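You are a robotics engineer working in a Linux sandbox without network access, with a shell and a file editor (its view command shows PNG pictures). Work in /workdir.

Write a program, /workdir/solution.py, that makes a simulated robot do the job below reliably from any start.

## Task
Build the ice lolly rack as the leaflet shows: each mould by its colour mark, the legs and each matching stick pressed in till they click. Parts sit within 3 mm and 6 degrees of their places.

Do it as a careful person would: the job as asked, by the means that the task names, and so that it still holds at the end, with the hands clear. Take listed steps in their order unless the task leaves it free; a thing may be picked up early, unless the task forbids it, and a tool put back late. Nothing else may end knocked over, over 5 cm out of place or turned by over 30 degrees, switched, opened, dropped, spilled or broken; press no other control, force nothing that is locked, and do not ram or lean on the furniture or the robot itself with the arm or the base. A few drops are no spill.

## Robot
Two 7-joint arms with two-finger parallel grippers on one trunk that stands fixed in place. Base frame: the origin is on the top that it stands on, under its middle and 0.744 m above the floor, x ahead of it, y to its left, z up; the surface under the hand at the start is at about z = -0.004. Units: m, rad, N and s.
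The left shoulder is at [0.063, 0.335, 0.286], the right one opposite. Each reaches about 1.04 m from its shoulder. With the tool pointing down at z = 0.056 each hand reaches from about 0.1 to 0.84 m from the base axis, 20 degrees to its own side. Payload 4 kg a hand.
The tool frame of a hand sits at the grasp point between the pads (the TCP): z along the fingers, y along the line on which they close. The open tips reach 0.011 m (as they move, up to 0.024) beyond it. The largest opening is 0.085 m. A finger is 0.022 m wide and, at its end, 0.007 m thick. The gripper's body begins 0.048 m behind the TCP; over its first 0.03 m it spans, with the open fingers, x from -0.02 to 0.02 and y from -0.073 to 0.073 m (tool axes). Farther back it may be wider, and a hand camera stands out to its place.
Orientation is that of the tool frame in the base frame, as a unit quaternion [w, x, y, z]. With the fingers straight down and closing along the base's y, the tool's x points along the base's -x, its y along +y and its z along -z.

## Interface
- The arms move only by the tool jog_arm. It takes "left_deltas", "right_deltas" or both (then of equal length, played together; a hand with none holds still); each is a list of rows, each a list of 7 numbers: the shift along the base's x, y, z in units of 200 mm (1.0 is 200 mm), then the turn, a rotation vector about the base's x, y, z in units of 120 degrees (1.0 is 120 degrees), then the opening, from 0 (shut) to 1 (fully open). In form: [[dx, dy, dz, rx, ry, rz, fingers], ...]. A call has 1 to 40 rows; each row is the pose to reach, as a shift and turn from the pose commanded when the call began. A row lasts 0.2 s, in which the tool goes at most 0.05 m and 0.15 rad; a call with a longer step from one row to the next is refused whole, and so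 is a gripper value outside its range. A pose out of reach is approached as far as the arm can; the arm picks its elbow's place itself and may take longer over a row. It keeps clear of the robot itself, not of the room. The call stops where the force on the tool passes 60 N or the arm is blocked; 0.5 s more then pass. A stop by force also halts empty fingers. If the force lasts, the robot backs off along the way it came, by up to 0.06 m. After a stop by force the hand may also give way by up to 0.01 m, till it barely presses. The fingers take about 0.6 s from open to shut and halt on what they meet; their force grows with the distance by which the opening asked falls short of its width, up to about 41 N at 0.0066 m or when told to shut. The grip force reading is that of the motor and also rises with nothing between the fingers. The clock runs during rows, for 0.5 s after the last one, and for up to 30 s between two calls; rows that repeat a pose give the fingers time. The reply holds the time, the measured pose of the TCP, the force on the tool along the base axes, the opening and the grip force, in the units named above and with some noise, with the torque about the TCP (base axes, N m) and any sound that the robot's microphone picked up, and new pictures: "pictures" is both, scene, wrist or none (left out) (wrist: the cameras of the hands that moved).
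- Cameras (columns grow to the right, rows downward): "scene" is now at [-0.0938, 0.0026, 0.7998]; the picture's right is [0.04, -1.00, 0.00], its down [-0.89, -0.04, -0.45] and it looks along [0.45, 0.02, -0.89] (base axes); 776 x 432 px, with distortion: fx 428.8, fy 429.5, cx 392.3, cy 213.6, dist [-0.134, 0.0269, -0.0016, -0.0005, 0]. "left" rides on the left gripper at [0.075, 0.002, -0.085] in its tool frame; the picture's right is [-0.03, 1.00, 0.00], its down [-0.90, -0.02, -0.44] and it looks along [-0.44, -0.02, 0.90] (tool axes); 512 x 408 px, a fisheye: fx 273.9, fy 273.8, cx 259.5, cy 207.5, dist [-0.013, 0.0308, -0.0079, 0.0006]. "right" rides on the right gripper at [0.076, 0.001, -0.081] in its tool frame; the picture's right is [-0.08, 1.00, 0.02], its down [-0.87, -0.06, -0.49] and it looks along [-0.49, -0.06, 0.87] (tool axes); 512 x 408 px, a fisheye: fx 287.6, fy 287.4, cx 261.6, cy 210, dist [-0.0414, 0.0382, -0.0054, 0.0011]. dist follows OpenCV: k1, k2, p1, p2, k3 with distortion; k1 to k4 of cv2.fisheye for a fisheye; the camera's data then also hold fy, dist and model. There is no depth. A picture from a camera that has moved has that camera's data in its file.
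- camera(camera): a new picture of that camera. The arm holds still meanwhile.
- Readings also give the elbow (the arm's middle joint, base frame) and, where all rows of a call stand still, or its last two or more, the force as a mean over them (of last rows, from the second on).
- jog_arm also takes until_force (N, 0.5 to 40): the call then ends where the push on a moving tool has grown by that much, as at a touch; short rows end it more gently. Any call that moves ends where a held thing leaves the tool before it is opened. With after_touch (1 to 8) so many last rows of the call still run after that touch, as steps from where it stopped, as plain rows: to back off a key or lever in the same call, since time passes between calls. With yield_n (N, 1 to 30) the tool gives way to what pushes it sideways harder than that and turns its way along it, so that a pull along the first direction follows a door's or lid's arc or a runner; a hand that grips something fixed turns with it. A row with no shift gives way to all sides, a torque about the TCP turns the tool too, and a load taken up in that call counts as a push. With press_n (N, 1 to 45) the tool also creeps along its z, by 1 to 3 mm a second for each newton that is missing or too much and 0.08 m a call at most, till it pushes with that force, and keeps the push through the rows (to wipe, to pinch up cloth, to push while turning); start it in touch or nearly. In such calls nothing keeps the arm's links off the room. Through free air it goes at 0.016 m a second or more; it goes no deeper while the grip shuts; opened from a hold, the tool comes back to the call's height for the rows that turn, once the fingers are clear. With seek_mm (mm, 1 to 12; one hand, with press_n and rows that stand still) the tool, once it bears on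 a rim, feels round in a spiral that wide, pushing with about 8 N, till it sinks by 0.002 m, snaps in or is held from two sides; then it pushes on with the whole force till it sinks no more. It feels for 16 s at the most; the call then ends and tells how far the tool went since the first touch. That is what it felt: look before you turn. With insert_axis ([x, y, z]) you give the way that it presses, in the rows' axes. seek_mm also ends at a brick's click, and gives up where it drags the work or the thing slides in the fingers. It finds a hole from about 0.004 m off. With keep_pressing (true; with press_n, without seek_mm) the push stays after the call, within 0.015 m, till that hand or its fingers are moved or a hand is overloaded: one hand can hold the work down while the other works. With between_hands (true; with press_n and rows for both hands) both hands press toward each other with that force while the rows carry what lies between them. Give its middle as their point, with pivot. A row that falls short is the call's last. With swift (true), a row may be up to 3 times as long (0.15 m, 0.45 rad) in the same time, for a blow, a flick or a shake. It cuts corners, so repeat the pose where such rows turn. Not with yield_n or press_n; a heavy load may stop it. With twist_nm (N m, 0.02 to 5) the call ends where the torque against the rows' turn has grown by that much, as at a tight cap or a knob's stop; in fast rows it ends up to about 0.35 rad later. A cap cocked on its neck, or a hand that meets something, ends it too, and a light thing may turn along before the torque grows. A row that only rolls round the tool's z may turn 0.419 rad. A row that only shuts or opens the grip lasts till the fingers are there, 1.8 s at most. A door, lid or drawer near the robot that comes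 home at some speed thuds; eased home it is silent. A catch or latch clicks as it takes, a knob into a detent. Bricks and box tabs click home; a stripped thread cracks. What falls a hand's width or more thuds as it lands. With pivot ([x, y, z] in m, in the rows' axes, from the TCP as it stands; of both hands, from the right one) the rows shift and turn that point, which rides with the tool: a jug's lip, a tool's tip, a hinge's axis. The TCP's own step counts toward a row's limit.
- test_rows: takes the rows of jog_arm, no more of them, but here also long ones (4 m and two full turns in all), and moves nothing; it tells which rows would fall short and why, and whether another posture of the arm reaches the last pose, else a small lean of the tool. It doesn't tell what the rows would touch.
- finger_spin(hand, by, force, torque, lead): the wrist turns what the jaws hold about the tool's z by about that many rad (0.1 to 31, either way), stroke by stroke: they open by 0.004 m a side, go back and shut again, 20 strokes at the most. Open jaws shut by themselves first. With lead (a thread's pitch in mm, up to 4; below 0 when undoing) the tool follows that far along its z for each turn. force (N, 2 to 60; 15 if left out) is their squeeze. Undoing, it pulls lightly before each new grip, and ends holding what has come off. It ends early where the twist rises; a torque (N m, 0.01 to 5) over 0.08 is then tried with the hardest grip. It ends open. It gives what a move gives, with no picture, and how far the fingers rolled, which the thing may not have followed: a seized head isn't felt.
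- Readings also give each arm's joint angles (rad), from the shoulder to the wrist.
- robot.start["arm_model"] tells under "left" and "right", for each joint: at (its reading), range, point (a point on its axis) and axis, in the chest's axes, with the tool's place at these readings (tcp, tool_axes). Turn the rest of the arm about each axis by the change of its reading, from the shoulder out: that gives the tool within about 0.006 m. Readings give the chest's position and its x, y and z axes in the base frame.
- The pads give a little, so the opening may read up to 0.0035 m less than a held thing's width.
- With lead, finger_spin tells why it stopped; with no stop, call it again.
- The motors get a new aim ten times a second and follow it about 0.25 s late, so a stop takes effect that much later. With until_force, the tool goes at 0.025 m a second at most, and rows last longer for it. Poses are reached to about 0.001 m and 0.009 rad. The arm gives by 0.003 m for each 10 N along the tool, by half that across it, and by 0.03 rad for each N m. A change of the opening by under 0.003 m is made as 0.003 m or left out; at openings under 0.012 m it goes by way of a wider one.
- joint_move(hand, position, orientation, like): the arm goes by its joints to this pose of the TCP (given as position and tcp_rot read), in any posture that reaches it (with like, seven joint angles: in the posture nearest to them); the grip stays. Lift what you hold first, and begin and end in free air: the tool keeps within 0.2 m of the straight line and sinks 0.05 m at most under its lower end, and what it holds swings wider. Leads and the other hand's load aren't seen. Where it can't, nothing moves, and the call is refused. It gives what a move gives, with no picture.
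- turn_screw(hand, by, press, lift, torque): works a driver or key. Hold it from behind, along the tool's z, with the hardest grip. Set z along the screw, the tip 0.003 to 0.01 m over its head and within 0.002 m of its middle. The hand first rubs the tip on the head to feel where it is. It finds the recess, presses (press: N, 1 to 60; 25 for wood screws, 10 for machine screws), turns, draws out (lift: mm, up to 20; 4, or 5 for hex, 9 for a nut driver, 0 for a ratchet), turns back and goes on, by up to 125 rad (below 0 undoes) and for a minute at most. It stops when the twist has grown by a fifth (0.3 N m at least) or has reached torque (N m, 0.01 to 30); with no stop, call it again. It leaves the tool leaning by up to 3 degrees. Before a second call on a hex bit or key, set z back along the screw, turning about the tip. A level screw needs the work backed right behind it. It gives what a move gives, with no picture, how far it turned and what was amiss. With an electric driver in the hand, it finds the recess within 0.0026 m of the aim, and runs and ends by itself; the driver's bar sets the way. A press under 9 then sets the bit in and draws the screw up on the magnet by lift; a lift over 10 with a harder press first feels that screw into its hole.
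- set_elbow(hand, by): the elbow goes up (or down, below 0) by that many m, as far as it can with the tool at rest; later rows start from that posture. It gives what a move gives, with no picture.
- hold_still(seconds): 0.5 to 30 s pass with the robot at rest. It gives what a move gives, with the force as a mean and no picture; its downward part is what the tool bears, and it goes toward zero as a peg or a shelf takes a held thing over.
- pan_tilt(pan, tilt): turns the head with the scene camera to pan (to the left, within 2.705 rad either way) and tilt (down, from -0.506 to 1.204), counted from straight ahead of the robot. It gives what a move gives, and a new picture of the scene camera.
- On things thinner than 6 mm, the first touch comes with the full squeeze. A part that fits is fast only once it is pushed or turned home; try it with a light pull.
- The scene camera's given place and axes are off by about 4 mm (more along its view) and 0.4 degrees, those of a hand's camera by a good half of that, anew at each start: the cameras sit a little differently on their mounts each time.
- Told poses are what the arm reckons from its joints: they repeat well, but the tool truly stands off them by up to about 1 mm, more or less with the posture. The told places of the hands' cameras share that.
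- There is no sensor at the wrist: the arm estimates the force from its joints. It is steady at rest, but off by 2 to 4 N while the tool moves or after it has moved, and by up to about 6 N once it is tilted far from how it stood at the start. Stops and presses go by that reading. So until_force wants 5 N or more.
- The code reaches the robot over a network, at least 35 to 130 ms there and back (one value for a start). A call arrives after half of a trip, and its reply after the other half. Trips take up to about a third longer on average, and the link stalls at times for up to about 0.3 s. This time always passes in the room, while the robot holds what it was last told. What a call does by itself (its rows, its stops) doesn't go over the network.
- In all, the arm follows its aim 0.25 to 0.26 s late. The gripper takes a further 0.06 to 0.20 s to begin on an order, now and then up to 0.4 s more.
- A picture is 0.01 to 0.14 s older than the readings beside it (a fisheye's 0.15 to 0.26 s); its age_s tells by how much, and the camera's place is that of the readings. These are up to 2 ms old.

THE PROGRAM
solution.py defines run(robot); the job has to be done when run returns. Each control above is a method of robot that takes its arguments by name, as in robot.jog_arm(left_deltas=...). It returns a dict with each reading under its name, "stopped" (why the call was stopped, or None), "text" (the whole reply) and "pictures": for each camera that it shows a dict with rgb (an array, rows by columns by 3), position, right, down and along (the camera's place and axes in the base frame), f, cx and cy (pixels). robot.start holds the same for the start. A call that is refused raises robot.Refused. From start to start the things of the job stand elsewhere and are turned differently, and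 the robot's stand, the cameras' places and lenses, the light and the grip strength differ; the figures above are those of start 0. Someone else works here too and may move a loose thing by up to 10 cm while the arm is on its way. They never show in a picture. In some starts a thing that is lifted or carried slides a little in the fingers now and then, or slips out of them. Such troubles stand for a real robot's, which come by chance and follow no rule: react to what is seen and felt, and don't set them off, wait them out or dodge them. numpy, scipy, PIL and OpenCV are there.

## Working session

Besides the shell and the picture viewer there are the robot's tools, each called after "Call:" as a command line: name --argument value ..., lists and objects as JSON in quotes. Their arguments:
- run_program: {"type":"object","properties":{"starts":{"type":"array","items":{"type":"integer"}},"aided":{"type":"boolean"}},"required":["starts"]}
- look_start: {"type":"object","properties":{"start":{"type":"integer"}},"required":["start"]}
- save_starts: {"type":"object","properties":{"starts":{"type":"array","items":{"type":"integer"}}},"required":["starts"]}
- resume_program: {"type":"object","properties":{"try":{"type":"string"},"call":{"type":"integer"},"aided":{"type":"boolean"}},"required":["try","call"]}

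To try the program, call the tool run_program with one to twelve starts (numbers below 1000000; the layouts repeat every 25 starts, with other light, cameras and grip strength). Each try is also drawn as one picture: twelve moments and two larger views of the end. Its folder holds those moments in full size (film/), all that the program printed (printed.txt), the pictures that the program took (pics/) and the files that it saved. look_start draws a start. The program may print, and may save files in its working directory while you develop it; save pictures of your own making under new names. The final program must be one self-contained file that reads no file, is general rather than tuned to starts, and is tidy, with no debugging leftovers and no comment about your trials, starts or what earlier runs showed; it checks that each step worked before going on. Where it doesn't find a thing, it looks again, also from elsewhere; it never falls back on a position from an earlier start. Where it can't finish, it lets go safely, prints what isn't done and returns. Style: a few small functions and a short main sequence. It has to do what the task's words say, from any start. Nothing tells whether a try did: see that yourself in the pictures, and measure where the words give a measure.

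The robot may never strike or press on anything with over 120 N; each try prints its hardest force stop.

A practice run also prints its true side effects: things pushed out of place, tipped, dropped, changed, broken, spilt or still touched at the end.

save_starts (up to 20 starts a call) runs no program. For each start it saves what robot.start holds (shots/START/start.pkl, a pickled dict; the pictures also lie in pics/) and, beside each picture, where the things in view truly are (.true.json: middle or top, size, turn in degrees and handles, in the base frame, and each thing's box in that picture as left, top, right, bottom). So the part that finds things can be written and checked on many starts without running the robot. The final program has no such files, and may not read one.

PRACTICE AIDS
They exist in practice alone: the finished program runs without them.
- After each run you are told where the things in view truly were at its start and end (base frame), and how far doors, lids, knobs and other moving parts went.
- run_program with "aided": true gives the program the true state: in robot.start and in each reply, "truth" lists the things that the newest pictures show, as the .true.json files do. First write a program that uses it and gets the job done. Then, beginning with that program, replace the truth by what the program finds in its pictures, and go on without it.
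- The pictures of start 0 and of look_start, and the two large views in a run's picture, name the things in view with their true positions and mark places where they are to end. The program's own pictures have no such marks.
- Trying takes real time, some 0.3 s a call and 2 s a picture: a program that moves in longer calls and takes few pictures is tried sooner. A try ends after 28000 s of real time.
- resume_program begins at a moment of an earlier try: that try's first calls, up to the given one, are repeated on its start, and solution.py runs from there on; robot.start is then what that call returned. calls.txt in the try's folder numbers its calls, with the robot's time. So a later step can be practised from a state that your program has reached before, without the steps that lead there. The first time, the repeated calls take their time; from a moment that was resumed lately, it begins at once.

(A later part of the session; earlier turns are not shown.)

```bash
cd /workdir && cat p4_*.py p5_*.py
```

```text
# ---------------------------------------------------------------- the arms

OPEN = 0.085
PLAY = 10 * MM          # by which the fingers open wider than what they take
HIGH = 0.30             # the TCP's height when it passes over everything
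LINKS = (0.421, 0.314)  # the upper arm and the forearm
WRIST = 0.31            # behind the TCP
CAMERA = (0.07, 0, -0.1)
REACH = (0.25, 0.72)    # of the wrist from the shoulder
COLUMN = 0.15           # how near wrist and camera may come to the post of an arm
TOO_HARD = 12           # the strain of a pose, or cost of a grip, that is not tried


class Hand:
    """One arm: its readings, its moves, its camera and what it holds."""

    def __init__(self, robot, name):
        self.robot, self.name, self.reply = robot, name, robot.start
        self.side = 1 if name == "left" else -1
        self.shoulder = np.add(robot.start["chest position"], robot.start["arm_model"][name]["point"][1])
        self.aim, self.jaws = self.tool, OPEN
        self.camera_error = np.zeros(3)
        self.bound = -np.inf        # the least y that leaves room for the other hand
        self.part = self.hold = self.purpose = None
        self.clicked = False

    @property
    def tool(self):
        quaternion = np.roll(self.reply[self.name + "_tcp_rot"], -1)
        return pose(self.reply[self.name + "_position"], Rotation.from_quat(quaternion).as_rotvec())

    @property
    def opening(self):
        return self.reply[self.name + "_opening"]

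    @property
    def joints(self):
        return self.reply[self.name + "_joint angles"]

    def wrist(self, tool):
        return apply(tool, (0, 0, -WRIST)) - self.shoulder

    def posture(self, tool):
        """The tool's lean from the vertical, and its twist from the camera facing away from the shoulder."""
        axis = np.array([tool[1, 2], -tool[0, 2], 0])
        lean = unit(axis) * np.arctan2(norm(axis), -tool[2, 2])
        return lean, wrap(bearing((pose(turn=-lean) @ tool)[:, 0]) - bearing(tool[:3, 3] - self.shoulder))

    def upright_joints(self, tool):
        """The joint angles for a pose, with the whole arm in one upright plane."""
        (upper, lower), wrist = LINKS, self.wrist(tool)
        bend = np.arccos(np.clip((wrist @ wrist - upper ** 2 - lower ** 2) / (2 * upper * lower), -1, 1))
        stoop = np.arccos(unit(wrist)[2]) - np.arctan2(lower * np.sin(bend), upper + lower * np.cos(bend))
        nod = np.pi - np.arctan2(tool[:2, 2] @ unit(wrist[:2]), -tool[2, 2]) - stoop - bend
        return np.array([-self.side * bearing(wrist), stoop, 0, bend, 0, nod, -self.side * self.posture(tool)[1]])

    def strain(self, tool, rise=0.0):
        """How awkward a pose, and the way up from it, is for the arm; it grows steeply out of reach."""
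        near, far = norm(self.wrist(tool)), norm(self.wrist(raised(tool, rise)))
        nod, twist = np.abs(self.upright_joints(raised(tool, rise))[5:])
        x, y, _ = apply(tool, ((0, 0, -WRIST), CAMERA)).T
        posts = np.hypot(x - self.shoulder[0], np.abs(y) - abs(self.shoulder[1])).min()
        beyond = max(0, COLUMN - posts, self.bound - y.min(), REACH[0] - near, far - REACH[1],
                     (twist - 2.8) / 5, (nod - 2.02) / 5)
        wound = max(0, twist - 2.2) * (1 if self.name == "left" else 4)
        return 0.1 * twist + wound + 40 * max(0, far + 0.04 - REACH[1]) + 2000 * beyond

    def arrived(self, goal):
        """Takes in the readings after a move; tells whether it reached the goal."""
        shift, turn = change(self.tool, goal)
        reached = not self.reply["stopped"] and norm(shift) < 2.5 * MM and norm(turn) < 0.03
        self.aim = between(goal, self.tool, 0.3 if reached else 1)
        self.clicked |= any(sound in str(self.reply.get("heard")) for sound in ("snap", "click"))
        if self.part:
            self.part.frame = self.tool @ self.hold
            if self.opening < 1.5 * MM:
                part, self.part = self.part, None
                if self.clicked:
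                    part.built, part.frame = True, part.place
                raise Failed(f"the {part.name} slipped out of the fingers")
        return reached

    def play(self, frames, **options):
        """Plays one row for each pose; tells whether the last one was reached."""
        changes = [change(self.aim, frame) for frame in frames]
        rows = [np.hstack([shift / 0.2, turn / np.radians(120), self.jaws / OPEN]).tolist() for shift, turn in changes]
        self.reply = self.robot.jog_arm(**{self.name + "_deltas": rows}, **options)
        return self.arrived(frames[-1])

    def swing(self, tool):
        """Goes by the joints, with the whole arm in one upright plane; tells whether it could."""
        quaternion = np.roll(Rotation.from_matrix(tool[:3, :3]).as_quat(), 1)
        try:
            self.reply = self.robot.joint_move(hand=self.name, position=tool[:3, 3].tolist(),
                                               orientation=quaternion.tolist(), like=self.upright_joints(tool).tolist())
        except self.robot.Refused:
            return False
        return self.arrived(tool)

    def tip(self, goal):
        """Tips the tool far up or down, by the joints where it can, so that the wrist does not flip."""
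        for tool in [between(self.aim, goal, share) for share in (0.25, 0.5, 0.75, 1)]:
            if not self.swing(tool):
                self.go(tool)

    def unwind(self):
        """Brings the arm, however it stands, into an upright plane, with the wrist clear of its stops."""
        at, twist = self.aim[:3, 3], np.clip(-self.side * self.joints[6], -2, 2)
        self.swing(downward(at, bearing(at - self.shoulder) + twist))

    def lift_elbow(self):
        """Brings the elbow back up if it has swung out to a side; the right one has a wall beside it."""
        elbow, wrist = self.reply[self.name + "_elbow"] - self.shoulder, self.wrist(self.tool)
        leftward = norm(elbow[:2]) * np.sin(bearing(elbow) - bearing(wrist))
        if abs(self.joints[2]) > 1.2 or abs(leftward) > 0.06 or (self.name == "right" and leftward < -0.025):
            if self.aim[2, 3] < HIGH - 0.01 or not self.swing(self.aim):
                self.reply = self.robot.set_elbow(hand=self.name, by=0.1)

    def follow(self, goals, stride=0.045, **options):
        """Goes straight from goal to goal; tells whether it got to the end."""
        frames = []
        for start, goal in zip([self.aim] + goals, goals):
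            shift, turn = change(start, goal)
            count = int(max(norm(shift) / stride, norm(turn) / 0.14)) + 1
            frames += [between(start, goal, (k + 1) / count) for k in range(count)]
        return all(self.play([*stretch, stretch[-1]], **options) for stretch in np.array_split(frames, len(frames) // 39 + 1))

    def go(self, *goals):
        """Moves through free air."""
        if self.follow(list(goals)):
            return
        if self.reply["stopped"] or apart(self.tool, goals[-1]) > 0.02 or not self.follow([goals[-1]]):
            raise Failed(f"the {self.name} arm did not get where it should")

    def feel(self, goal, slowly=0.018):
        """Goes on, the last of the way slowly, till the goal or a touch that is felt twice; gives the way that is left."""
        for _ in range(2):
            way = apart(self.aim, goal)
            near = way < slowly + 3 * MM or self.follow([between(goal, self.aim, slowly / way)], 5 * MM, until_force=8)
            if near and self.follow([goal], max(MM, slowly / 35), until_force=6):
                break
        return apart(self.tool, goal)

    def rub(self, goal):
        """Aims at a pose while the tool bears on something; gives how far it stays above it."""
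        self.play([between(self.aim, goal, 0.5), goal, goal])
        self.aim = goal
        return self.tool[2, 3] - goal[2, 3]

    def overhead(self, tool, height):
        """The pose at that height, or as high as the arm reaches there."""
        wrist = self.wrist(tool)
        headroom = np.sqrt(max(0, REACH[1] ** 2 - wrist[:2] @ wrist[:2])) - wrist[2]
        return raised(tool, min(height - tool[2, 3], max(headroom, 0)))

    def rise(self):
        if self.aim[2, 3] < HIGH - 0.01:
            self.go(self.overhead(self.aim, HIGH))

    def travel(self, goal, height=HIGH):
        """Up, across and down; it bends round the arm's own column and unwinds the wrist."""
        if norm(self.wrist(goal)) > REACH[1] + 6 * MM:
            raise Failed(f"the {self.name} arm does not reach that far")
        start, end = self.aim[:3, 3] - self.shoulder, goal[:3, 3] - self.shoulder
        (lean, twist), (end_lean, end_twist) = self.posture(self.aim), self.posture(goal)
        joint = -self.side * self.joints[6]
        yaw, end_yaw = bearing(start) + joint + wrap(twist - joint), bearing(end) + end_twist
        length = norm((end - start)[:2])
        count = int(max(length / 0.036, (norm(end_lean - lean) + abs(end_yaw - yaw)) / 0.135)) + 1
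        path = []
        for share in np.linspace(0, 1, count + 1):
            at = (start + (end - start) * share)[:2]
            berth = min(0.3, norm(start[:2]) + share * length / 2, norm(end[:2]) + (1 - share) * length / 2)
            at = np.append(self.shoulder[:2] + unit(at) * max(norm(at), berth), 0)
            frame = pose(at, lean + (end_lean - lean) * share) @ downward((0, 0, 0), yaw + (end_yaw - yaw) * share)
            path.append(self.overhead(frame, np.interp(share, (0, 1), np.maximum(height, (self.aim[2, 3], goal[2, 3])))))
        for stretch in np.array_split(path, len(path) // 13 + 1):
            self.go(*stretch)
            self.lift_elbow()
        self.go(goal)

    def set_jaws(self, opening):
        self.jaws = min(opening, OPEN)
        self.play([self.aim] * 3)

    def press(self, force, **options):
        self.play([self.aim] * 10, press_n=force, insert_axis=[0, 0, -1], **options)

    def release(self):
        self.part = None
        self.set_jaws(self.opening + PLAY)
        self.go(self.overhead(self.aim, self.aim[2, 3] + 0.06))

    def look(self):
        self.play([self.aim], pictures="wrist")
        return self.corrected(View(self.reply["pictures"][self.name], self.tool, self.opening))

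    def corrected(self, view):
        view.frame = pose(-view.tool[:3, :3] @ self.camera_error) @ view.told
        return view

    def calibrate(self, views):
        """Finds how the camera sits on its bracket from where it sees the open fingers' pads."""
        pads = Shape(1, rims=[ring(25, 37, z, (1, -9.7), 4) for z in (-42.6, 42.6)])
        for view in views:
            view.frame = inv(view.tool) @ view.told
            view.hide_behind([])
        match = fit(pads, pose(turn=(np.pi / 2, 0, 0)), views, "dark", (0.004, 0.004, 0.004, 0, 0, 0, 0),
                    (14, 10, 8, 6, 4, 3, 2, 2))
        self.camera_error = match.frame[:3, 3]
        for view in views:
            self.corrected(view)
# ---------------------------------------------------------------- finding things

SIZES = np.arange(0.92, 1.09, 0.02)
ROOM = (0.17, 0.57)     # behind the leaflet's foot and right of its middle, before a wall may come
ASIDE = {"left": 0.8, "right": 0.42}        # how far from the base a hand can wait
HOVER = 0.215           # the TCP's height over the table for a close look
NUDGED = (0.003, 0.003, 0, 0, 0, 0.03)      # how far the rack may have shifted and turned since it was seen


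class Scene:
    """The two hands, and the things that they have found."""

    def __init__(self, robot):
        self.hands = self.left, self.right = Hand(robot, "left"), Hand(robot, "right")
        self.things, self.legs, self.moulds, self.sticks = [], [], [], []
        self.table, self.middle = -0.004, np.array([0.33, 0, 0])
        self.chance = np.random.default_rng(0)

    @property
    def parts(self):
        """The parts in the leaflet's order."""
        return self.legs and self.legs + [self.plate] + self.moulds + self.sticks

    @property
    def free_hands(self):
        return [hand for hand in self.hands if not hand.part]

    def others(self, *these):
        return [thing for thing in self.things if thing.frame is not None and thing not in these]

    def clearance(self, shape, frame, *these):
        """The distance from a shape to the nearest thing but these."""
        points = apply(frame, shape.points)
        low, high = points.min(0) - 0.03, points.max(0) + 0.03
        return min((thing.gap(shape, frame) for thing in self.others(*these)
                    if (thing.corners.max(0) > low).all() and (thing.corners.min(0) < high).all()), default=1)

    def indoors(self, points, margin=0.0):
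        """The points, drawn in to keep that margin from the walls."""
        low, high = (-9, margin - ROOM[1], -9), (ROOM[0] - margin, 9, 9)
        return apply(self.room, np.clip(apply(inv(self.room), points), low, high))

    def nearest_hand(self, at):
        return min(self.hands, key=lambda hand: bool(hand.part) + norm(at[:2] - hand.shoulder[:2]))

    def approach(self, hand, tool):
        """Sends the other hand out of the way, and this one to the pose."""
        other = self.right if hand is self.left else self.left
        aside = max(other.side * frame[1, 3] for frame in (tool, hand.aim, pose(self.middle))) + 0.4
        aside = min(aside, other.side * self.middle[1] + ASIDE[other.name])
        if other.side * other.aim[1, 3] < aside - 0.05 or other.aim[2, 3] < HIGH - 0.01:
            other.travel(downward((0.33, other.side * max(aside, 0.2), HIGH + 0.03), 0))
        shift, turn = change(hand.aim, tool)
        if norm(shift[:2]) < 0.05 and norm(turn) < 0.4:
            hand.go(tool)
        else:
            hand.travel(tool)

    def look_at(self, hand, at, twist, back):
        """A view of a spot from that side and that far back, as near as the arm and the room allow."""
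        yaw = bearing(at - hand.shoulder) + twist
        spot = self.indoors(apply(level((*at[:2], self.table), yaw), (back, 0, 0)), 0.13)
        out = np.maximum(spot[:2], (0.12, hand.bound + 0.07)) - hand.shoulder[:2]
        spot[:2] = hand.shoulder[:2] + unit(out) * np.clip(norm(out), 0.24, 0.62)
        tool = raised(downward(spot, bearing(out) + np.clip(wrap(yaw - bearing(out)), -2.3, 2.3)), HOVER)
        while tool[2, 3] < HIGH and self.clearance(gripper(OPEN), tool) < 0.025:
            tool = raised(tool, 0.02)
        if not hand.part:
            hand.rise()
            hand.jaws = OPEN
        self.approach(hand, tool)
        return hand.look()

    def circle(self, hand, at, count=3, back=0.06):
        twists = np.linspace(-2, 2, count) + self.chance.uniform(-0.3, 0.3)
        return [self.look_at(hand, at, twist, back) for twist in twists]

    def sweep(self):
        """Views of the table on both sides of the base."""
        return [view for hand in self.hands for view in self.circle(hand, self.middle + (0.02, hand.side * 0.32, 0), 5, 0.14)]

    def screened(self, views, *these):
        """The views, with all but these things blanked out."""
        for view in views:
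            view.hide_behind([(gripper(view.opening), view.tool)] + [(t.bulk, t.frame) for t in self.others(*these)])
        return views

    def likeliest(self, thing, views, area, may_have_fallen):
        """How surely a thing shows in the area (from 1 up it counts as seen), and where; not where its like is known to be."""
        def vacant(frame):
            return all(norm(apply(frame, thing.centre) - apply(other.frame, other.centre)) > 0.03
                       for other in self.others(thing) if other in self.parts and other.look.channel == thing.look.channel)

        look, views = thing.look, self.screened(views, thing)
        match, coloured = recognise(look, views, area, self.table, vacant), look.cue in HUES
        for fallen in thing.fallen if may_have_fallen and match.support < look.enough + 0.22 else ():
            rival = recognise(fallen, views, around(match.frame[:3, 3], 0.08) if coloured else area, self.table, vacant)
            if rival.support > (1.3 if coloured else 1) * match.support:
                look, match = fallen, rival
        return vacant(match.frame) * match.support / look.enough, match.frame

    def find(self, thing, views, area, may_have_fallen=False):
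        sureness, frame = self.likeliest(thing, views, area, may_have_fallen)
        thing.frame = frame if sureness >= 1 else None
        return sureness >= 1

    def find_pair(self, mould, stick, views):
        """Finds the two parts of a colour; the one that shows better gets its place first."""
        areas = {mould: self.beside_base(0.62, 0.15), stick: self.beside_base(0.05, 0.8)}
        views = self.screened(views)
        for part in sorted(areas, key=lambda part: -recognise(part.look, views, areas[part], self.table).support):
            self.find(part, views, areas[part])

    def find_legs(self, views):
        """Finds the legs; the one nearer to the base is to go first, into the socket where it is less in the way."""
        for leg in self.legs:
            self.find(leg, views, self.beside_base(-0.1, 0.55))
        frames = sorted((leg.frame for leg in self.legs), key=lambda frame: np.inf if frame is None else frame[1, 3])
        self.legs = sorted(self.legs, key=lambda leg: (self.covered(leg), leg.place[1, 3]))
        for leg, frame in zip(self.legs, frames):
            leg.frame = frame

    def covered(self, part):
        """Whether the plate lies over a leg's socket."""
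        return part in self.legs and self.plate.frame is not None and self.plate.gap(part.bulk, part.place) < 8 * MM

    def nearby(self, thing, views, slack, axes=np.eye(3)):
        """How surely a thing shows close to its known pose, and where."""
        look = thing.fallen[0] if thing.fallen and not thing.stands else thing.close or thing.look
        match = fit(look.shape, thing.frame, self.screened(views, thing), look.channel, (*slack, 0),
                    (10, 8, 6, 4, 3, 2, 2), axes)
        return match.support / look.enough, match.frame

    def check(self, thing, views, *freedom):
        """Corrects a thing's pose from close views; tells whether it is seen there."""
        sureness, frame = self.nearby(thing, views, *freedom)
        if sureness >= 1:
            self.shift(thing, frame @ inv(thing.frame))
        return sureness >= 1

    def shift(self, thing, by):
        """Moves a thing's pose, with all that is built onto it."""
        thing.frame = by @ thing.frame
        for part in self.parts:
            if part.built and part.anchor is thing:
                self.shift(part, by)

    def beside_base(self, right, left):
        return (0.05, self.middle[0] + 0.35), (self.middle[1] - right, self.middle[1] + left)

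    def search(self, part):
        """Looks for a part round its last place and, unless it is surely there, round the likeliest place on the table."""
        def look_round(at):
            views.extend(self.circle(self.nearest_hand(at), at))
            finds.extend((*self.likeliest(part, views[-3:], around(at, reach), True), reach) for reach in (0.04, 0.16))

        views, finds = [], []
        if part.frame is not None:
            look_round(part.frame[:3, 3])
        if all(sureness < 1.25 for sureness, _, _ in finds):
            views += self.sweep()
            self.refresh(part, views)
            look_round(self.likeliest(part, views, self.beside_base(0.62, 0.8), True)[1][:3, 3])
        sureness, frame, _ = max(finds, key=lambda find: find[0] - find[2])
        if sureness < 1:
            raise Failed(f"the {part.name} is not to be seen")
        part.frame = frame

    def refresh(self, part, views):
        """Finds where the other loose things are now; a leg that does not show standing has toppled."""
        for thing in self.others(part, *(hand.part for hand in self.hands)):
            if not thing.built:
                here = self.nearby(thing, views, NUDGED)
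                there = self.likeliest(thing, views, around(thing.frame[:3, 3], 0.12), False)
                sureness, frame = there if there[0] > 1.1 * here[0] else here
                if sureness >= 1 or thing in self.legs:
                    thing.frame = frame if sureness >= 1 else None

    def find_rack(self):
        """Looks from all round where the rack stands, by its base or, once that is on, its plate."""
        top = self.plate if self.plate.built else self.base
        at = top.frame[:3, 3]
        views = self.circle(self.nearest_hand(at), at)
        if self.check(top, views, NUDGED):
            return
        look = replace(top.look, rests=[moved_to(top.frame, at * (0, 0, 1))], tilt=0)
        views = self.screened(views, *(thing for thing in self.things if thing.built))
        rough = recognise(look, views, around(at, 0.13), 0).frame
        guesses = [raised(rough, at[2] - rough[2, 3]) @ pose((x * MM, 0, 0)) for x in range(-15, 16, 3)]
        match = max((fit(look.shape, guess, views, look.channel, (*NUDGED, 0)) for guess in guesses),
                    key=lambda match: match.support)
        if match.support < 0.7 * look.enough:
            raise Failed("the rack is not to be seen")
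        self.shift(self.base, match.frame @ inv(top.frame))

    def measure_base(self, views, reach):
        """Finds the base, and from it the table's height; gives the size of the set."""
        self.things = []
        views, area, slack = self.screened(views), around(self.middle, reach), (0.01, 0.01, 0.01, 0, 0, 0.1, 0.03)
        matches = [fit(look.shape, recognise(look, views, area, self.table).frame, views, look.channel, slack, (4, 3, 2, 2))
                   for look in (make_base(size).look for size in SIZES)]
        size, match = max(zip(SIZES, matches), key=lambda pair: pair[1].support)
        size *= norm(match.frame[:3, 0])
        self.base = make_base(size)
        if match.support < self.base.look.enough:
            raise Failed("the base is not to be seen")
        self.base.frame = level(match.frame[:3, 3], bearing(match.frame[:, 0]))
        self.table = self.base.corners[:, 2].min()
        self.middle = np.append(self.base.frame[:2, 3], self.table)
        self.left.bound = self.middle[1] - ASIDE["right"] + 0.17
        self.things = [self.base]
        return size

    def map_ground(self, views):
        """Notes for spots all over the table how far it is bare around them."""
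        evidence = Evidence(self.screened(views), "plain", self.beside_base(0.6, 0.7), 4 * MM, 0)
        layer = evidence.layer(round(self.table / evidence.step))
        bare = (layer < 0) & (cv2.blur(layer, (3, 3)) > np.median(layer) - 0.2)
        self.bare = cv2.distanceTransform(bare.astype(np.uint8), cv2.DIST_L2, 5)[::3, ::3].ravel() * evidence.step
        self.spots = np.array(list(product(evidence.xs[::3], evidence.ys[::3], [self.table])))

    def free_spot(self, part, hands):
        """A bare place on the table, clear of all other things, that these hands reach."""
        things = self.others(part) + [replace(self.site, frame=self.site.place)]
        room = np.min([thing.bulk.distance(apply(inv(thing.frame), self.spots + (0, 0, z))) - z / 3
                       for thing in things for z in (0.02, 0.06)] + [self.bare], axis=0)
        reach = np.array([norm((self.spots - hand.shoulder)[:, :2], axis=1) for hand in hands])
        fair = ((reach > 0.28) & (reach < 0.64)).all(0) & (norm(self.indoors(self.spots, 0.12) - self.spots, axis=1) < MM)
        fair &= (self.spots[:, :2] > (0.16, hands[-1].bound + 0.1)).all(1)
        worth = np.minimum(room, 0.05 + room / 5) + 0.03 * hands[0].side * self.spots[:, 1]
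        return self.spots[np.argmax(np.where(fair, worth, -1))]

    def overview(self):
        """Views of the whole table from high up, by which the cameras are also set right."""
        views = []
        for hand, spots in ((self.left, (0.45, 0.15)), (self.right, (-0.3, -0.05))):
            hand.unwind()
            hand.jaws = OPEN
            for y, twist in zip(spots, self.chance.uniform(-0.3, 0.3) + np.array([0, hand.side])):
                self.approach(hand, downward((0.38, y, HIGH + 0.02), twist))
                views.append(hand.look())
            hand.calibrate(views[-2:])
        return views

    def survey(self):
        """Finds the leaflet, the base in front of it, the two stands and as many of the parts as are in sight."""
        views, leaflet = self.overview(), make_leaflet()
        if not self.find(leaflet, views, ((0.3, 0.8), (-0.5, 0.5))):
            raise Failed("the leaflet is not to be seen")
        self.room = level(leaflet.frame[:3, 3], bearing(leaflet.frame[:, 0]))
        self.middle = apply(self.room, (-0.18, 0, 0))
        self.measure_base(views, 0.13)
        self.things.append(leaflet)
        views += self.circle(self.nearest_hand(self.middle), self.middle) + self.sweep()
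        size = self.measure_base(views, 0.03)
        stands = make_stand("stick stand", size, 70, (6, 16), 0), make_stand("mould stand", size, 44, (25, 44), 60)
        self.site, self.plate = make_site(size, self.base), make_plate(size, self.base)
        self.legs = [make_leg(size, self.base, socket) for socket in SOCKETS]
        self.moulds = [make_mould(size, self.plate, colour) for colour in HUES]
        self.sticks = [make_stick(size, mould, colour) for mould, colour in zip(self.moulds, HUES)]
        self.things += [leaflet, *stands, *self.parts]
        self.find(stands[0], views, self.beside_base(-0.15, 0.55))
        self.find(stands[1], views, self.beside_base(0.55, -0.15))
        self.find(self.plate, views, self.beside_base(0.55, 0))
        self.find_legs(views)
        for mould, stick in zip(self.moulds, self.sticks):
            self.find_pair(mould, stick, views)
        self.map_ground(views)
```

```bash
cd /workdir && cat p6_*.py p7_*.py
```

```text
# ---------------------------------------------------------------- choosing a grip

SKIM = 14 * MM          # by which a part is lifted before it is drawn out sideways
CARRY = {"left": 2, "right": 2.4}   # the cost of a grip that only serves to lay a part down elsewhere


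@dataclass
class Grip:
    """A way to take a part: the tool's pose, the width between the pads, and how bad a way it is."""

    hand: Hand
    tool: np.ndarray
    width: float
    cost: float
    purpose: str            # what can be done with the part then: "seat", "pass" or "carry"
    out: np.ndarray = None  # the move after which the part can be lifted freely


def by_tips(tips, width):
    return tips @ pose((0, 0, -tip_reach(width)))


def seating_pose(hand, part, hold):
    """The tool's pose when the part sits in its place, the easier way round."""
    return min((part.place @ level((0, 0, 0), turn) @ inv(hold) for turn in part.turns),
               key=lambda tool: hand.strain(tool, part.hover))


def top_grips(part, hands):
    """Ways to take a standing part so that it can be put straight in, or else nearer to the other hand."""
    for hand, flip, pitch, roll in product(hands, (0, np.pi), np.arange(-3, 4) * 0.17, (0, -0.12, 0.12)):
        tips = pose((0, 0, part.tips + 11 * MM * abs(pitch)), (roll, pitch, 0)) @ downward((0, 0, 0), flip)
        hold = inv(by_tips(tips, part.width))
        tool = part.frame @ inv(hold)
        cost = abs(pitch) + 5 * abs(roll)
        seating = hand.strain(seating_pose(hand, part, squared(hold)), part.hover)
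        crossing = max(0, hand.side * (part.place[1, 3] - tool[1, 3]))
        yield Grip(hand, tool, part.width, cost + seating + 3 * crossing, "seat")
        yield Grip(hand, tool, part.width, cost + 3 * CARRY[hand.name], "carry")


def face_pinches(part, hands):
    """Ways to take a slab that stands or leans on any edge by its faces."""
    edges = [part.frame @ twin for twin in part.fallen[0].twins if part.bulk.angular and tilt_of(part.frame @ twin) < 1]
    spots = list(product((0, -0.03, 0.03), [0], (-0.012, -0.005)))
    turns = list(product((0, -0.25, 0.25), np.arange(-3, 4) * 0.22, [0]))
    for hand, edge, spot, turn, flip in product(hands, edges, spots, turns, (0, np.pi)):
        tool = by_tips(edge @ pose(spot, turn) @ downward((0, 0, 0), flip), part.width)
        cost = np.pi - tilt_of(tool) + 2 * abs(turn[0]) + 10 * abs(spot[0]) + 120 * (0.012 + spot[2])
        yield Grip(hand, tool, part.width, cost + (3 if part.stands else 1) * CARRY[hand.name], "carry")


def waists(part):
    """Level frames across a lying part, with its width there and a cost, where it would not slide out of a pinch."""
    whole, axis = apply(part.frame, part.bulk.samples[:, 0]), part.frame[:3, 2]
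    pieces = [whole] + [whole[part.bulk.owner == tab] for tab in part.tabs]
    skews = (0, np.pi / 2) if part.bulk.angular else np.arange(-5, 7) * np.pi / 12
    for points, skew, along in product(pieces, skews, np.arange(-91, 50, 5) * MM):
        line = level(part.frame[:3, 3], bearing(axis) + skew) @ pose((along, 0, 0))
        x, y, z = apply(inv(line), points).T
        core, padded = np.abs(x) < 5 * MM, np.abs(x) < 13 * MM
        if core.sum() < 8 or np.ptp(y[padded]) > min(np.ptp(y[core]) + 5 * MM, OPEN - 2 * MM):
            continue
        low, high = y[padded].min(), y[padded].max()
        heights = [z[padded & (np.abs(y - side) < MM)].mean() for side in (low, high)]
        cost = 0.3 * bool(skew) + (np.ptp(heights) / 0.012) ** 2
        cost += 100 * (0.026 - np.ptp(x[padded]) + high - low - np.ptp(y[core]))
        yield line @ pose((0, (low + high) / 2, min(heights))), high - low, cost, None if skew or points is not whole else along


def pinches(part, hands):
    """Ways to pinch a lying part from above."""
    floor, (first, last) = part.corners[:, 2].min(), part.passing
    for (waist, width, cost, along), pitch, depth in product(waists(part), np.arange(-3, 4) * 0.22, (0.01, 0.004)):
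        tips = raised(waist, max(-depth, floor + (1.5 + 11 * abs(pitch)) * MM - waist[2, 3]))
        if tips[2, 3] > waist[2, 3] + 5 * MM * abs(pitch):
            continue
        cost += abs(pitch) + 120 * (0.01 + tips[2, 3] - waist[2, 3])
        for hand, flip in product(hands, (0, np.pi)):
            tool = by_tips(tips @ pose(turn=(0, pitch, 0)) @ downward((0, 0, 0), flip), width)
            dip = -tool[:3, 2] @ part.frame[:3, 2]
            passes = hand.name == "left" and not flip and -0.36 < dip < 0.26 and along and first <= along <= last
            extra = 3 * max(dip, 0) + 20 * abs(along - (first + last) / 2) if passes else CARRY[hand.name]
            yield Grip(hand, tool, width, cost + extra, "pass" if passes else "carry")


def brim_pinches(part, hands):
    """Ways to pinch a lying part's brim by its faces, for which no room is needed beside it."""
    axis = part.frame[:3, 2]
    hub = level(part.frame[:3, 3], bearing(axis)) @ pose(turn=(0, tilt_of(part.frame) - np.pi / 2, 0))
    for hand, flip, pitch in product(hands if part.brim else (), (-np.pi / 2, np.pi / 2), np.arange(-3, 4) * 0.22):
        tips = hub @ downward((-MM, 0, 0), flip) @ pose(turn=(0, pitch, 0)) @ pose((0, 0, -part.brim * (1 + 0.7 * abs(pitch))))
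        yield Grip(hand, by_tips(tips, part.brim), part.brim, 0.9 + abs(pitch) + CARRY[hand.name], "carry")


def squared(hold):
    """The hold after the pads have turned the part square to them and centred it."""
    axis = max(hold[:3, :3].T, key=lambda axis: abs(axis[1]))
    hold = pose(turn=np.cross(axis, (0, np.sign(axis[1]), 0))) @ hold
    return moved_to(hold, hold[:3, 3] * (1, 0, 1))


def backed_off(tool, by):
    """The tool that much higher, on the steepest way that lies in the plane of its pads."""
    way = (0, 0, 1) - tool[:3, 1] * tool[2, 1]
    return pose(by * way / way[2]) @ tool


def tightness(gap):
    return 2 * max(0, 1 - gap / (5 * MM)) ** 2


def crowding(scene, tool, width, *these):
    """How near the gripper comes on its way down to the table, the walls and all things but these."""
    shape = gripper(min(width + PLAY, OPEN))
    points = apply(tool, shape.points)
    overhang, gap = norm(scene.indoors(points) - points, axis=1).max(), 1
    for by in (0, 0.025, 0.05, 0.08):
        gap = min(gap, scene.clearance(shape, backed_off(tool, by), *these))
        if gap < -1.5 * MM or overhang > 0.03 or points[:, 2].min() < scene.table - 3 * MM:
            return np.inf
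    return tightness(gap) + 50 * overhang


def ways_out(scene, part):
    """Moves, with their costs, that draw a part out from under whatever is over it."""
    def gap(frame):
        return scene.clearance(part.bulk, frame, part)

    def free(frame):
        return all(gap(raised(frame, by)) > 6 * MM for by in np.arange(0.01, 0.12, 0.01))

    lifted = raised(part.frame, SKIM)
    if part.stands or free(lifted):
        return [(0, raised(pose(), SKIM))]
    ways = []
    for heading, curve in product(np.arange(12) * np.pi / 6, (0, -20, 20)):
        cost = 0.02 * abs(curve)
        for far in np.arange(0.01, 0.13, 0.01):
            at = apply(level(lifted[:3, 3], heading), (far, 0, 0))
            frame = moved_to(level((0, 0, 0), curve * far) @ lifted, at)
            cost += 0.05 + 0.2 * tightness(gap(frame))
            if free(frame):
                ways.append((cost, frame @ inv(part.frame)))
                break
    return sorted(ways, key=lambda way: way[0])[:12]


def best_grip(scene, part, hands):
    """The grip that costs least; one like a grip that has been tried costs more."""
    best, ways = Grip(None, None, 0, TOO_HARD, None), ways_out(scene, part)
    kinds = [top_grips, face_pinches] if part.stands else [pinches, brim_pinches, face_pinches]
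    grips = [grip for kind in kinds for grip in kind(part, hands)]
    for grip in sorted(grips, key=lambda grip: grip.cost):
        if grip.cost >= best.cost:
            break
        repeats = sum(norm(tool - grip.tool) < 0.4 and apart(tool, grip.tool) < 8 * MM for tool in part.tried)
        grip.cost += grip.hand.strain(grip.tool, 0.09) + repeats / 2
        if grip.cost < best.cost:
            grip.cost += crowding(scene, grip.tool, grip.width)
        for cost, out in ways:
            for share in (1, 0.33, 0.67):
                if 0 < cost < best.cost - grip.cost:
                    tool = between(raised(part.frame, SKIM), out @ part.frame, share) @ inv(part.frame) @ grip.tool
                    cost += (grip.hand.strain(tool, 0.15) + crowding(scene, tool, grip.width - PLAY, part)) / 2
            if cost < best.cost - grip.cost:
                best = replace(grip, cost=grip.cost + cost, out=out)
    return best


def chosen_grip(scene, part):
    grip = best_grip(scene, part, scene.free_hands)
    if grip.hand is None:
        raise Failed(f"there is no room to take the {part.name}")
    return grip
# ---------------------------------------------------------------- the job

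TRIES = 10
MEETING = np.array([0.44, -0.19, 0.39])     # where one hand passes a part to the other


def still_there(scene, part, views):
    tilt = part.look.tilt / 3 if part.stands else 0.05
    return scene.check(part, views, (0.005, 0.005, 0.001, tilt, tilt, 0.15))


def inspect(scene, part):
    """Takes a close look at a part from two sides; if it is not there, searches for it, and for what else has moved."""
    if part.frame is not None:
        grip, at = best_grip(scene, part, scene.free_hands), part.frame[:3, 3]
        if grip.hand:
            twist = grip.hand.posture(grip.tool)[1]
            views = [scene.look_at(grip.hand, at, twist - np.copysign(off, twist), 0) for off in (1.5, 0)]
            if still_there(scene, part, views):
                return
    last = part.frame
    scene.search(part)
    strayed = last is not None and not part.tried and apart(last, part.frame) > 0.015
    if strayed or not best_grip(scene, part, scene.free_hands).hand:
        scene.refresh(part, scene.sweep())


def grasp(part, grip):
    """Comes down on the part, shuts the fingers and checks that they have it."""
    hand = grip.hand
    part.tried.append(grip.tool)
    hand.clicked = False
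    hand.set_jaws(grip.width + PLAY)
    if hand.feel(grip.tool) > 6 * MM:
        raise Failed(f"something is in the way to the {part.name}")
    if hand.reply["stopped"]:
        hand.go(raised(hand.aim, 1.5 * MM))
    hand.set_jaws(0)
    if not max(2 * MM, part.stands * grip.width / 2) < hand.opening < grip.width + 8 * MM:
        hand.set_jaws(grip.width + PLAY)
        raise Failed(f"the fingers missed the {part.name}")
    hand.part, hand.hold = part, inv(hand.tool) @ part.frame
    hand.purpose = grip.purpose if abs(hand.opening - grip.width) < 4 * MM else "carry"
    if hand.purpose != "carry":
        hand.hold = squared(hand.hold)


def draw_out(hand, goal):
    """Lifts the held part a little and takes it to that pose; lets go if it is caught."""
    part = hand.part
    tools = [between(raised(part.frame, SKIM), goal, share) @ inv(hand.hold) for share in np.linspace(0, 1, 5)]
    hand.follow(tools, 4 * MM, until_force=10)
    if apart(part.frame, goal) > 6 * MM:
        hand.release()
        raise Failed(f"the {part.name} is caught")


def pick(scene, part):
    """Takes a part from the table after a close look at it; gives the hand that has it."""
    for hand in scene.hands:
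        if hand.part and part is not scene.plate:
            lay_down(scene, hand)
    inspect(scene, part)
    grip = chosen_grip(scene, part)
    hand = grip.hand
    scene.approach(hand, backed_off(grip.tool, apart(grip.tool, hand.overhead(grip.tool, scene.table + HOVER))))
    grasp(part, grip)
    if not part.stands:
        draw_out(hand, grip.out @ part.frame)
    if not part.wedged:
        hand.follow([raised(hand.aim, 0.07)], 0.015)
        hand.rise()
    return hand


def resting_pose(scene, hand):
    """The tool's pose that sets its part on a free place; what does not stand is to lie flat and suit the left hand."""
    part = hand.part
    if part is scene.plate:
        return part.tried[-1]
    on_end = not part.stands and np.ptp(part.corners[:, 2]) > 0.075
    tool = downward((0, 0, 0), bearing(hand.aim[:, 0])) @ pose(turn=(0.35, 0, 0)) if on_end else hand.aim
    laid = replace(part, frame=tool @ hand.hold)
    spot = scene.free_spot(part, [hand] if part.stands else [hand, scene.left])
    low, high = laid.corners.min(0), laid.corners.max(0)
    outward = bearing(spot - scene.left.shoulder) - bearing(laid.frame[:, 2])
    centred = pose(-np.append((low + high)[:2] / 2, low[2])) @ tool
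    return min((level(spot, outward + turn) @ centred for turn in (0, -1.5, 1.5)),
               key=lambda tool: hand.strain(tool) + crowding(scene, raised(tool, 5 * MM), hand.opening))


def lay_down(scene, hand):
    """Puts down what the hand holds, and looks how it has come to rest."""
    part, tool = hand.part, resting_pose(scene, hand)
    scene.approach(hand, raised(tool, 0.03))
    hand.feel(raised(tool, -3 * MM if part.stands else 3 * MM))
    hand.release()
    scene.search(part)


def take_over(scene, part):
    """The right hand takes the upright part from the left one, and backs away with it or without."""
    left, right = scene.hands
    right.travel(raised(chosen_grip(scene, part).tool, 0.07))
    try:
        if part not in scene.legs and not still_there(scene, part, [right.look()]):
            raise Failed(f"the {part.name} has turned in the fingers")
        grip = chosen_grip(scene, part)
        right.go(backed_off(grip.tool, 0.05))
        grasp(part, grip)
        left.part = None
        left.set_jaws(left.opening + 0.02)
    finally:
        clear = raised(right.aim, 0 if right.part else max(0, MEETING[2] + 0.08 - right.aim[2, 3]))
        right.go(clear, pose(np.append(left.tool[:2, 2], 0) * 0.12) @ clear)


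def hand_over(scene):
    """The left hand turns its part upright for the right one; if that fails, the part is to be laid down."""
    left, right = scene.hands
    outward, upright = bearing(MEETING - left.shoulder), inv(left.hold)
    ready = downward(apply(level(MEETING, outward), (-0.14, 0, -0.06)), outward)
    offered = level(MEETING, outward) @ pose(turn=(0.25, 0, 0)) @ level((0, 0, 0), -bearing(upright[:, 2])) @ upright
    left.purpose, right.jaws = "carry", OPEN
    right.travel(downward(right.shoulder + (0.25, 0, 0.2), 0))
    left.travel(ready)
    try:
        left.tip(offered)
        take_over(scene, left.part)
    finally:
        left.tip(ready)


def holder(scene, part):
    return next((hand for hand in scene.hands if hand.part is part), None)


def fetch(scene, part):
    """Gets a part into a hand so that it can be seated; gives that hand."""
    for _ in range(7):
        hand = holder(scene, part)
        if hand is None:
            pick(scene, part)
        elif hand.purpose == "seat":
            return hand
        elif hand.purpose == "pass":
            hand_over(scene)
        else:
            lay_down(scene, hand)
    raise Failed(f"the {part.name} cannot be stood up")


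def line_up(scene, hand):
    """Holds the part beside its place and looks at both, then over it; gives the tool's pose that seats it."""
    part, above = hand.part, hand.part.hover
    tool = seating_pose(hand, part, hand.hold)
    scene.approach(hand, moved_to(tool, apply(level(tool[:3, 3], bearing(tool[:, 0])), (-0.03, 0.022, above))))
    views = [hand.look()]
    if part not in scene.legs:      # seen edge-on, a leg does not show how it sits in the fingers
        scene.check(part, views, (0.0007, 0.0003, 0.006, 0, part.look.tilt, 0), hand.tool[:3, :3])
        hand.hold = inv(hand.tool) @ part.frame
    if not scene.check(part.anchor, views, NUDGED) and part is not scene.plate:
        scene.find_rack()
    tool = seating_pose(hand, part, hand.hold)
    scene.approach(hand, raised(tool, above))
    return tool


def leaning(hand, tool, end, lean, along, height, across=0):
    """The tool's pose that leans the leg to one end; at offsets of 0, that corner is a little way into the socket."""
    half, _, foot = -hand.part.bulk.points.min(0)
    pivot = hand.hold @ pose((end * half, 0, 6 * MM - foot))
    return tool @ pivot @ pose((end * along, across, hand.part.entry - 6 * MM + height), (0, end * lean, 0)) @ inv(pivot)


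def slot_in(hand, tool):
    """Rubs one corner of the leg across the socket till it drops in, slides it to the end and rights the leg."""
    end = min((1, -1), key=lambda end: hand.strain(leaning(hand, tool, end, 0.3, 0, 0)))
    corner_at = partial(leaning, hand, tool, end, 0.3, -0.01)
    across, *strokes = np.arange(4, -9, -1.5) * MM
    hand.go(corner_at(0.05, across))
    height = hand.feel(corner_at(-4 * MM, across), 0.04) - 4 * MM
    if height > -2 * MM:
        if not any(hand.rub(corner_at(height - 2.5 * MM, stroke)) < 1.2 * MM for stroke in strokes):
            raise Failed("the leg does not go in")
        height, across = height - 6 * MM, apply(inv(tool @ hand.hold) @ hand.part.frame, (0, 0, -0.1))[1]
        hand.feel(corner_at(height, across))
    for lean, along in ((0.15, -6 * MM), (0.15, 1.5 * MM), (0, 1.5 * MM)):
        hand.follow([leaning(hand, tool, end, lean, along, height, across)], 1.5 * MM, until_force=12)
    if tilt_of(hand.part.frame) > 0.03 and not hand.clicked:
        raise Failed("the leg jams")


def lower_in(hand, tool):
    """Lowers the held part into its place; where it bears on a rim, feels round for the way in."""
    part = hand.part
    short = hand.feel(raised(tool, -0.012), 0.054 if part.clicks else 0.026) - 0.012
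    if short < -0.01 and not hand.clicked:
        raise Failed(f"nothing bears the {part.name}")
    on_rim = not (hand.clicked or 0.018 < short < 0.05) if part.clicks else short > 6 * MM
    if on_rim:
        hand.press(10, seek_mm=5)
    if hand.tool[2, 3] - tool[2, 3] > max(part.entry - 0.015, 6 * MM):
        raise Failed(f"the {part.name} does not go in")


def press_home(hand):
    """Presses harder and harder till the part clicks, and eases off."""
    for force in (18, 30, 45):
        if not hand.clicked:
            hand.press(force)
    hand.press(1)


def sits_well(scene, hand, part):
    """Looks whether a part that does not click stands square in its place."""
    hand.jaws = OPEN
    hand.go(hand.overhead(hand.aim, scene.table + HOVER))
    views, tilt = [hand.look()], part.look.tilt / 3
    if part.anchor is scene.plate:
        scene.check(part.anchor, views, NUDGED)
    seen = scene.check(part, views, (0.003, 0.003, 0.1 * tilt, tilt, tilt, 0.1))
    shift, turn = change(part.place, part.frame)
    return seen and norm(shift) < 5 * MM and abs(wrap(turn[2], np.pi)) < 0.08 and tilt_of(part.frame) < 0.03


def build_in(scene, part):
    """Fetches a part, puts it in its place, lets go and checks that it sits."""
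    if part is scene.plate:
        scene.find_rack()
    hand = fetch(scene, part)
    if scene.covered(part):
        fetch(scene, scene.plate)
    part.offers += 1
    if part.offers % 2 == 0:        # should it not go in this time either, it is to be taken anew
        hand.purpose = "carry"
    if part.wedged:
        hand.press(10, seek_mm=5)
    else:
        (slot_in if part in scene.legs else lower_in)(hand, line_up(scene, hand))
    if part.clicks:
        press_home(hand)
    part.built, part.frame = hand.clicked, part.place
    hand.release()
    part.built = hand.clicked if part.clicks else sits_well(scene, hand, part)
    if not part.built:
        raise Failed(f"the {part.name} did not go home")


def hemmed_in(scene, part, piece):
    """Whether a loose part lies where that piece goes, or would be hard to take afterwards."""
    gap = part.gap(piece.bulk, piece.place)
    if not 8 * MM < gap < 0.08:
        return gap < 0.08
    before = best_grip(scene, part, scene.hands)
    scene.things.append(replace(piece, frame=piece.place))
    after = best_grip(scene, part, scene.hands)
    scene.things.pop()
    return after.cost > max(before.cost + 0.5, 3.5)


def in_way(scene, part, piece):
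    """Whether a loose part has to be moved before that piece is lifted and built in."""
    caught = part.stands and piece is scene.plate and piece.frame is not None and any(
        part.gap(piece.bulk, raised(piece.frame, by)) < 3 * MM for by in np.arange(0, 0.1, 0.02))
    return caught or hemmed_in(scene, part, scene.site if part.stands or piece is scene.plate else piece)


def make_room(scene, piece):
    """Moves away what is in the way of a leg or the plate."""
    for part in scene.moulds + scene.sticks:
        if part.frame is not None and in_way(scene, part, scene.plate if scene.covered(piece) else piece):
            if best_grip(scene, part, scene.free_hands).hand:
                lay_down(scene, pick(scene, part))


def attempt(scene, step, *arguments, done=lambda: False):
    """Does a step, and does it again where it fails."""
    for remaining in reversed(range(TRIES)):
        try:
            for hand in scene.hands:
                hand.rise()
            return None if done() else step(scene, *arguments)
        except (Failed, scene.left.robot.Refused) as trouble:
            if not remaining:
                raise
            print(f"{trouble}; trying again")


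def withdraw(scene, hand):
    """Puts down what the hand still holds, at a free place or else right below, and lifts it clear."""
    with suppress(Failed, hand.robot.Refused):
        if hand.part:
            lay_down(scene, hand)
    with suppress(Failed, hand.robot.Refused):
        if hand.part:
            hand.feel(raised(hand.aim, scene.table - hand.part.corners[:, 2].min()))
            hand.release()
        hand.rise()


def run(robot):
    scene = Scene(robot)
    try:
        attempt(scene, Scene.survey)
        for part in scene.parts:
            if not scene.plate.built:
                attempt(scene, make_room, part)
            attempt(scene, build_in, part, done=lambda: part.built)
    except (Failed, robot.Refused) as trouble:
        missing = [part.name for part in scene.parts if not part.built]
        print(f"stopped, as {trouble}; not built in: {', '.join(missing) or 'any part'}")
    for hand in scene.hands:
        withdraw(scene, hand)
```

```bash
cd /workdir; python ev.py 032_start715 | cut -c1-260; python ev.py 032_start720 | cut -c1-260
```

```text
032_start715 102:l5s=6 103:slip 135:l5c=6 LAY 175:l71p=72 HO 195:r5s=6 SNAP 243:l52c=52 LAY 286:l13p=13 LAY 328:l5s=6 347:r5s=6 349:slip 368:jam 383:jam LAY 421:l5s=6 442:jam 458:jam LAY 499:l5s=6 520:jam 536:jam LAY 575:l5s=6 595:jam 611:jam LAY 651:l5s=6 671
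032_start720 96:r5s=6 100:slip 132:miss(r72c) 149:miss(r15c) 170:l73p=73 HO 176:arm 178:arm LAY 180:arm LAY 182:arm LAY 184:arm LAY 186:arm LAY 188:STOPPED LAY
```

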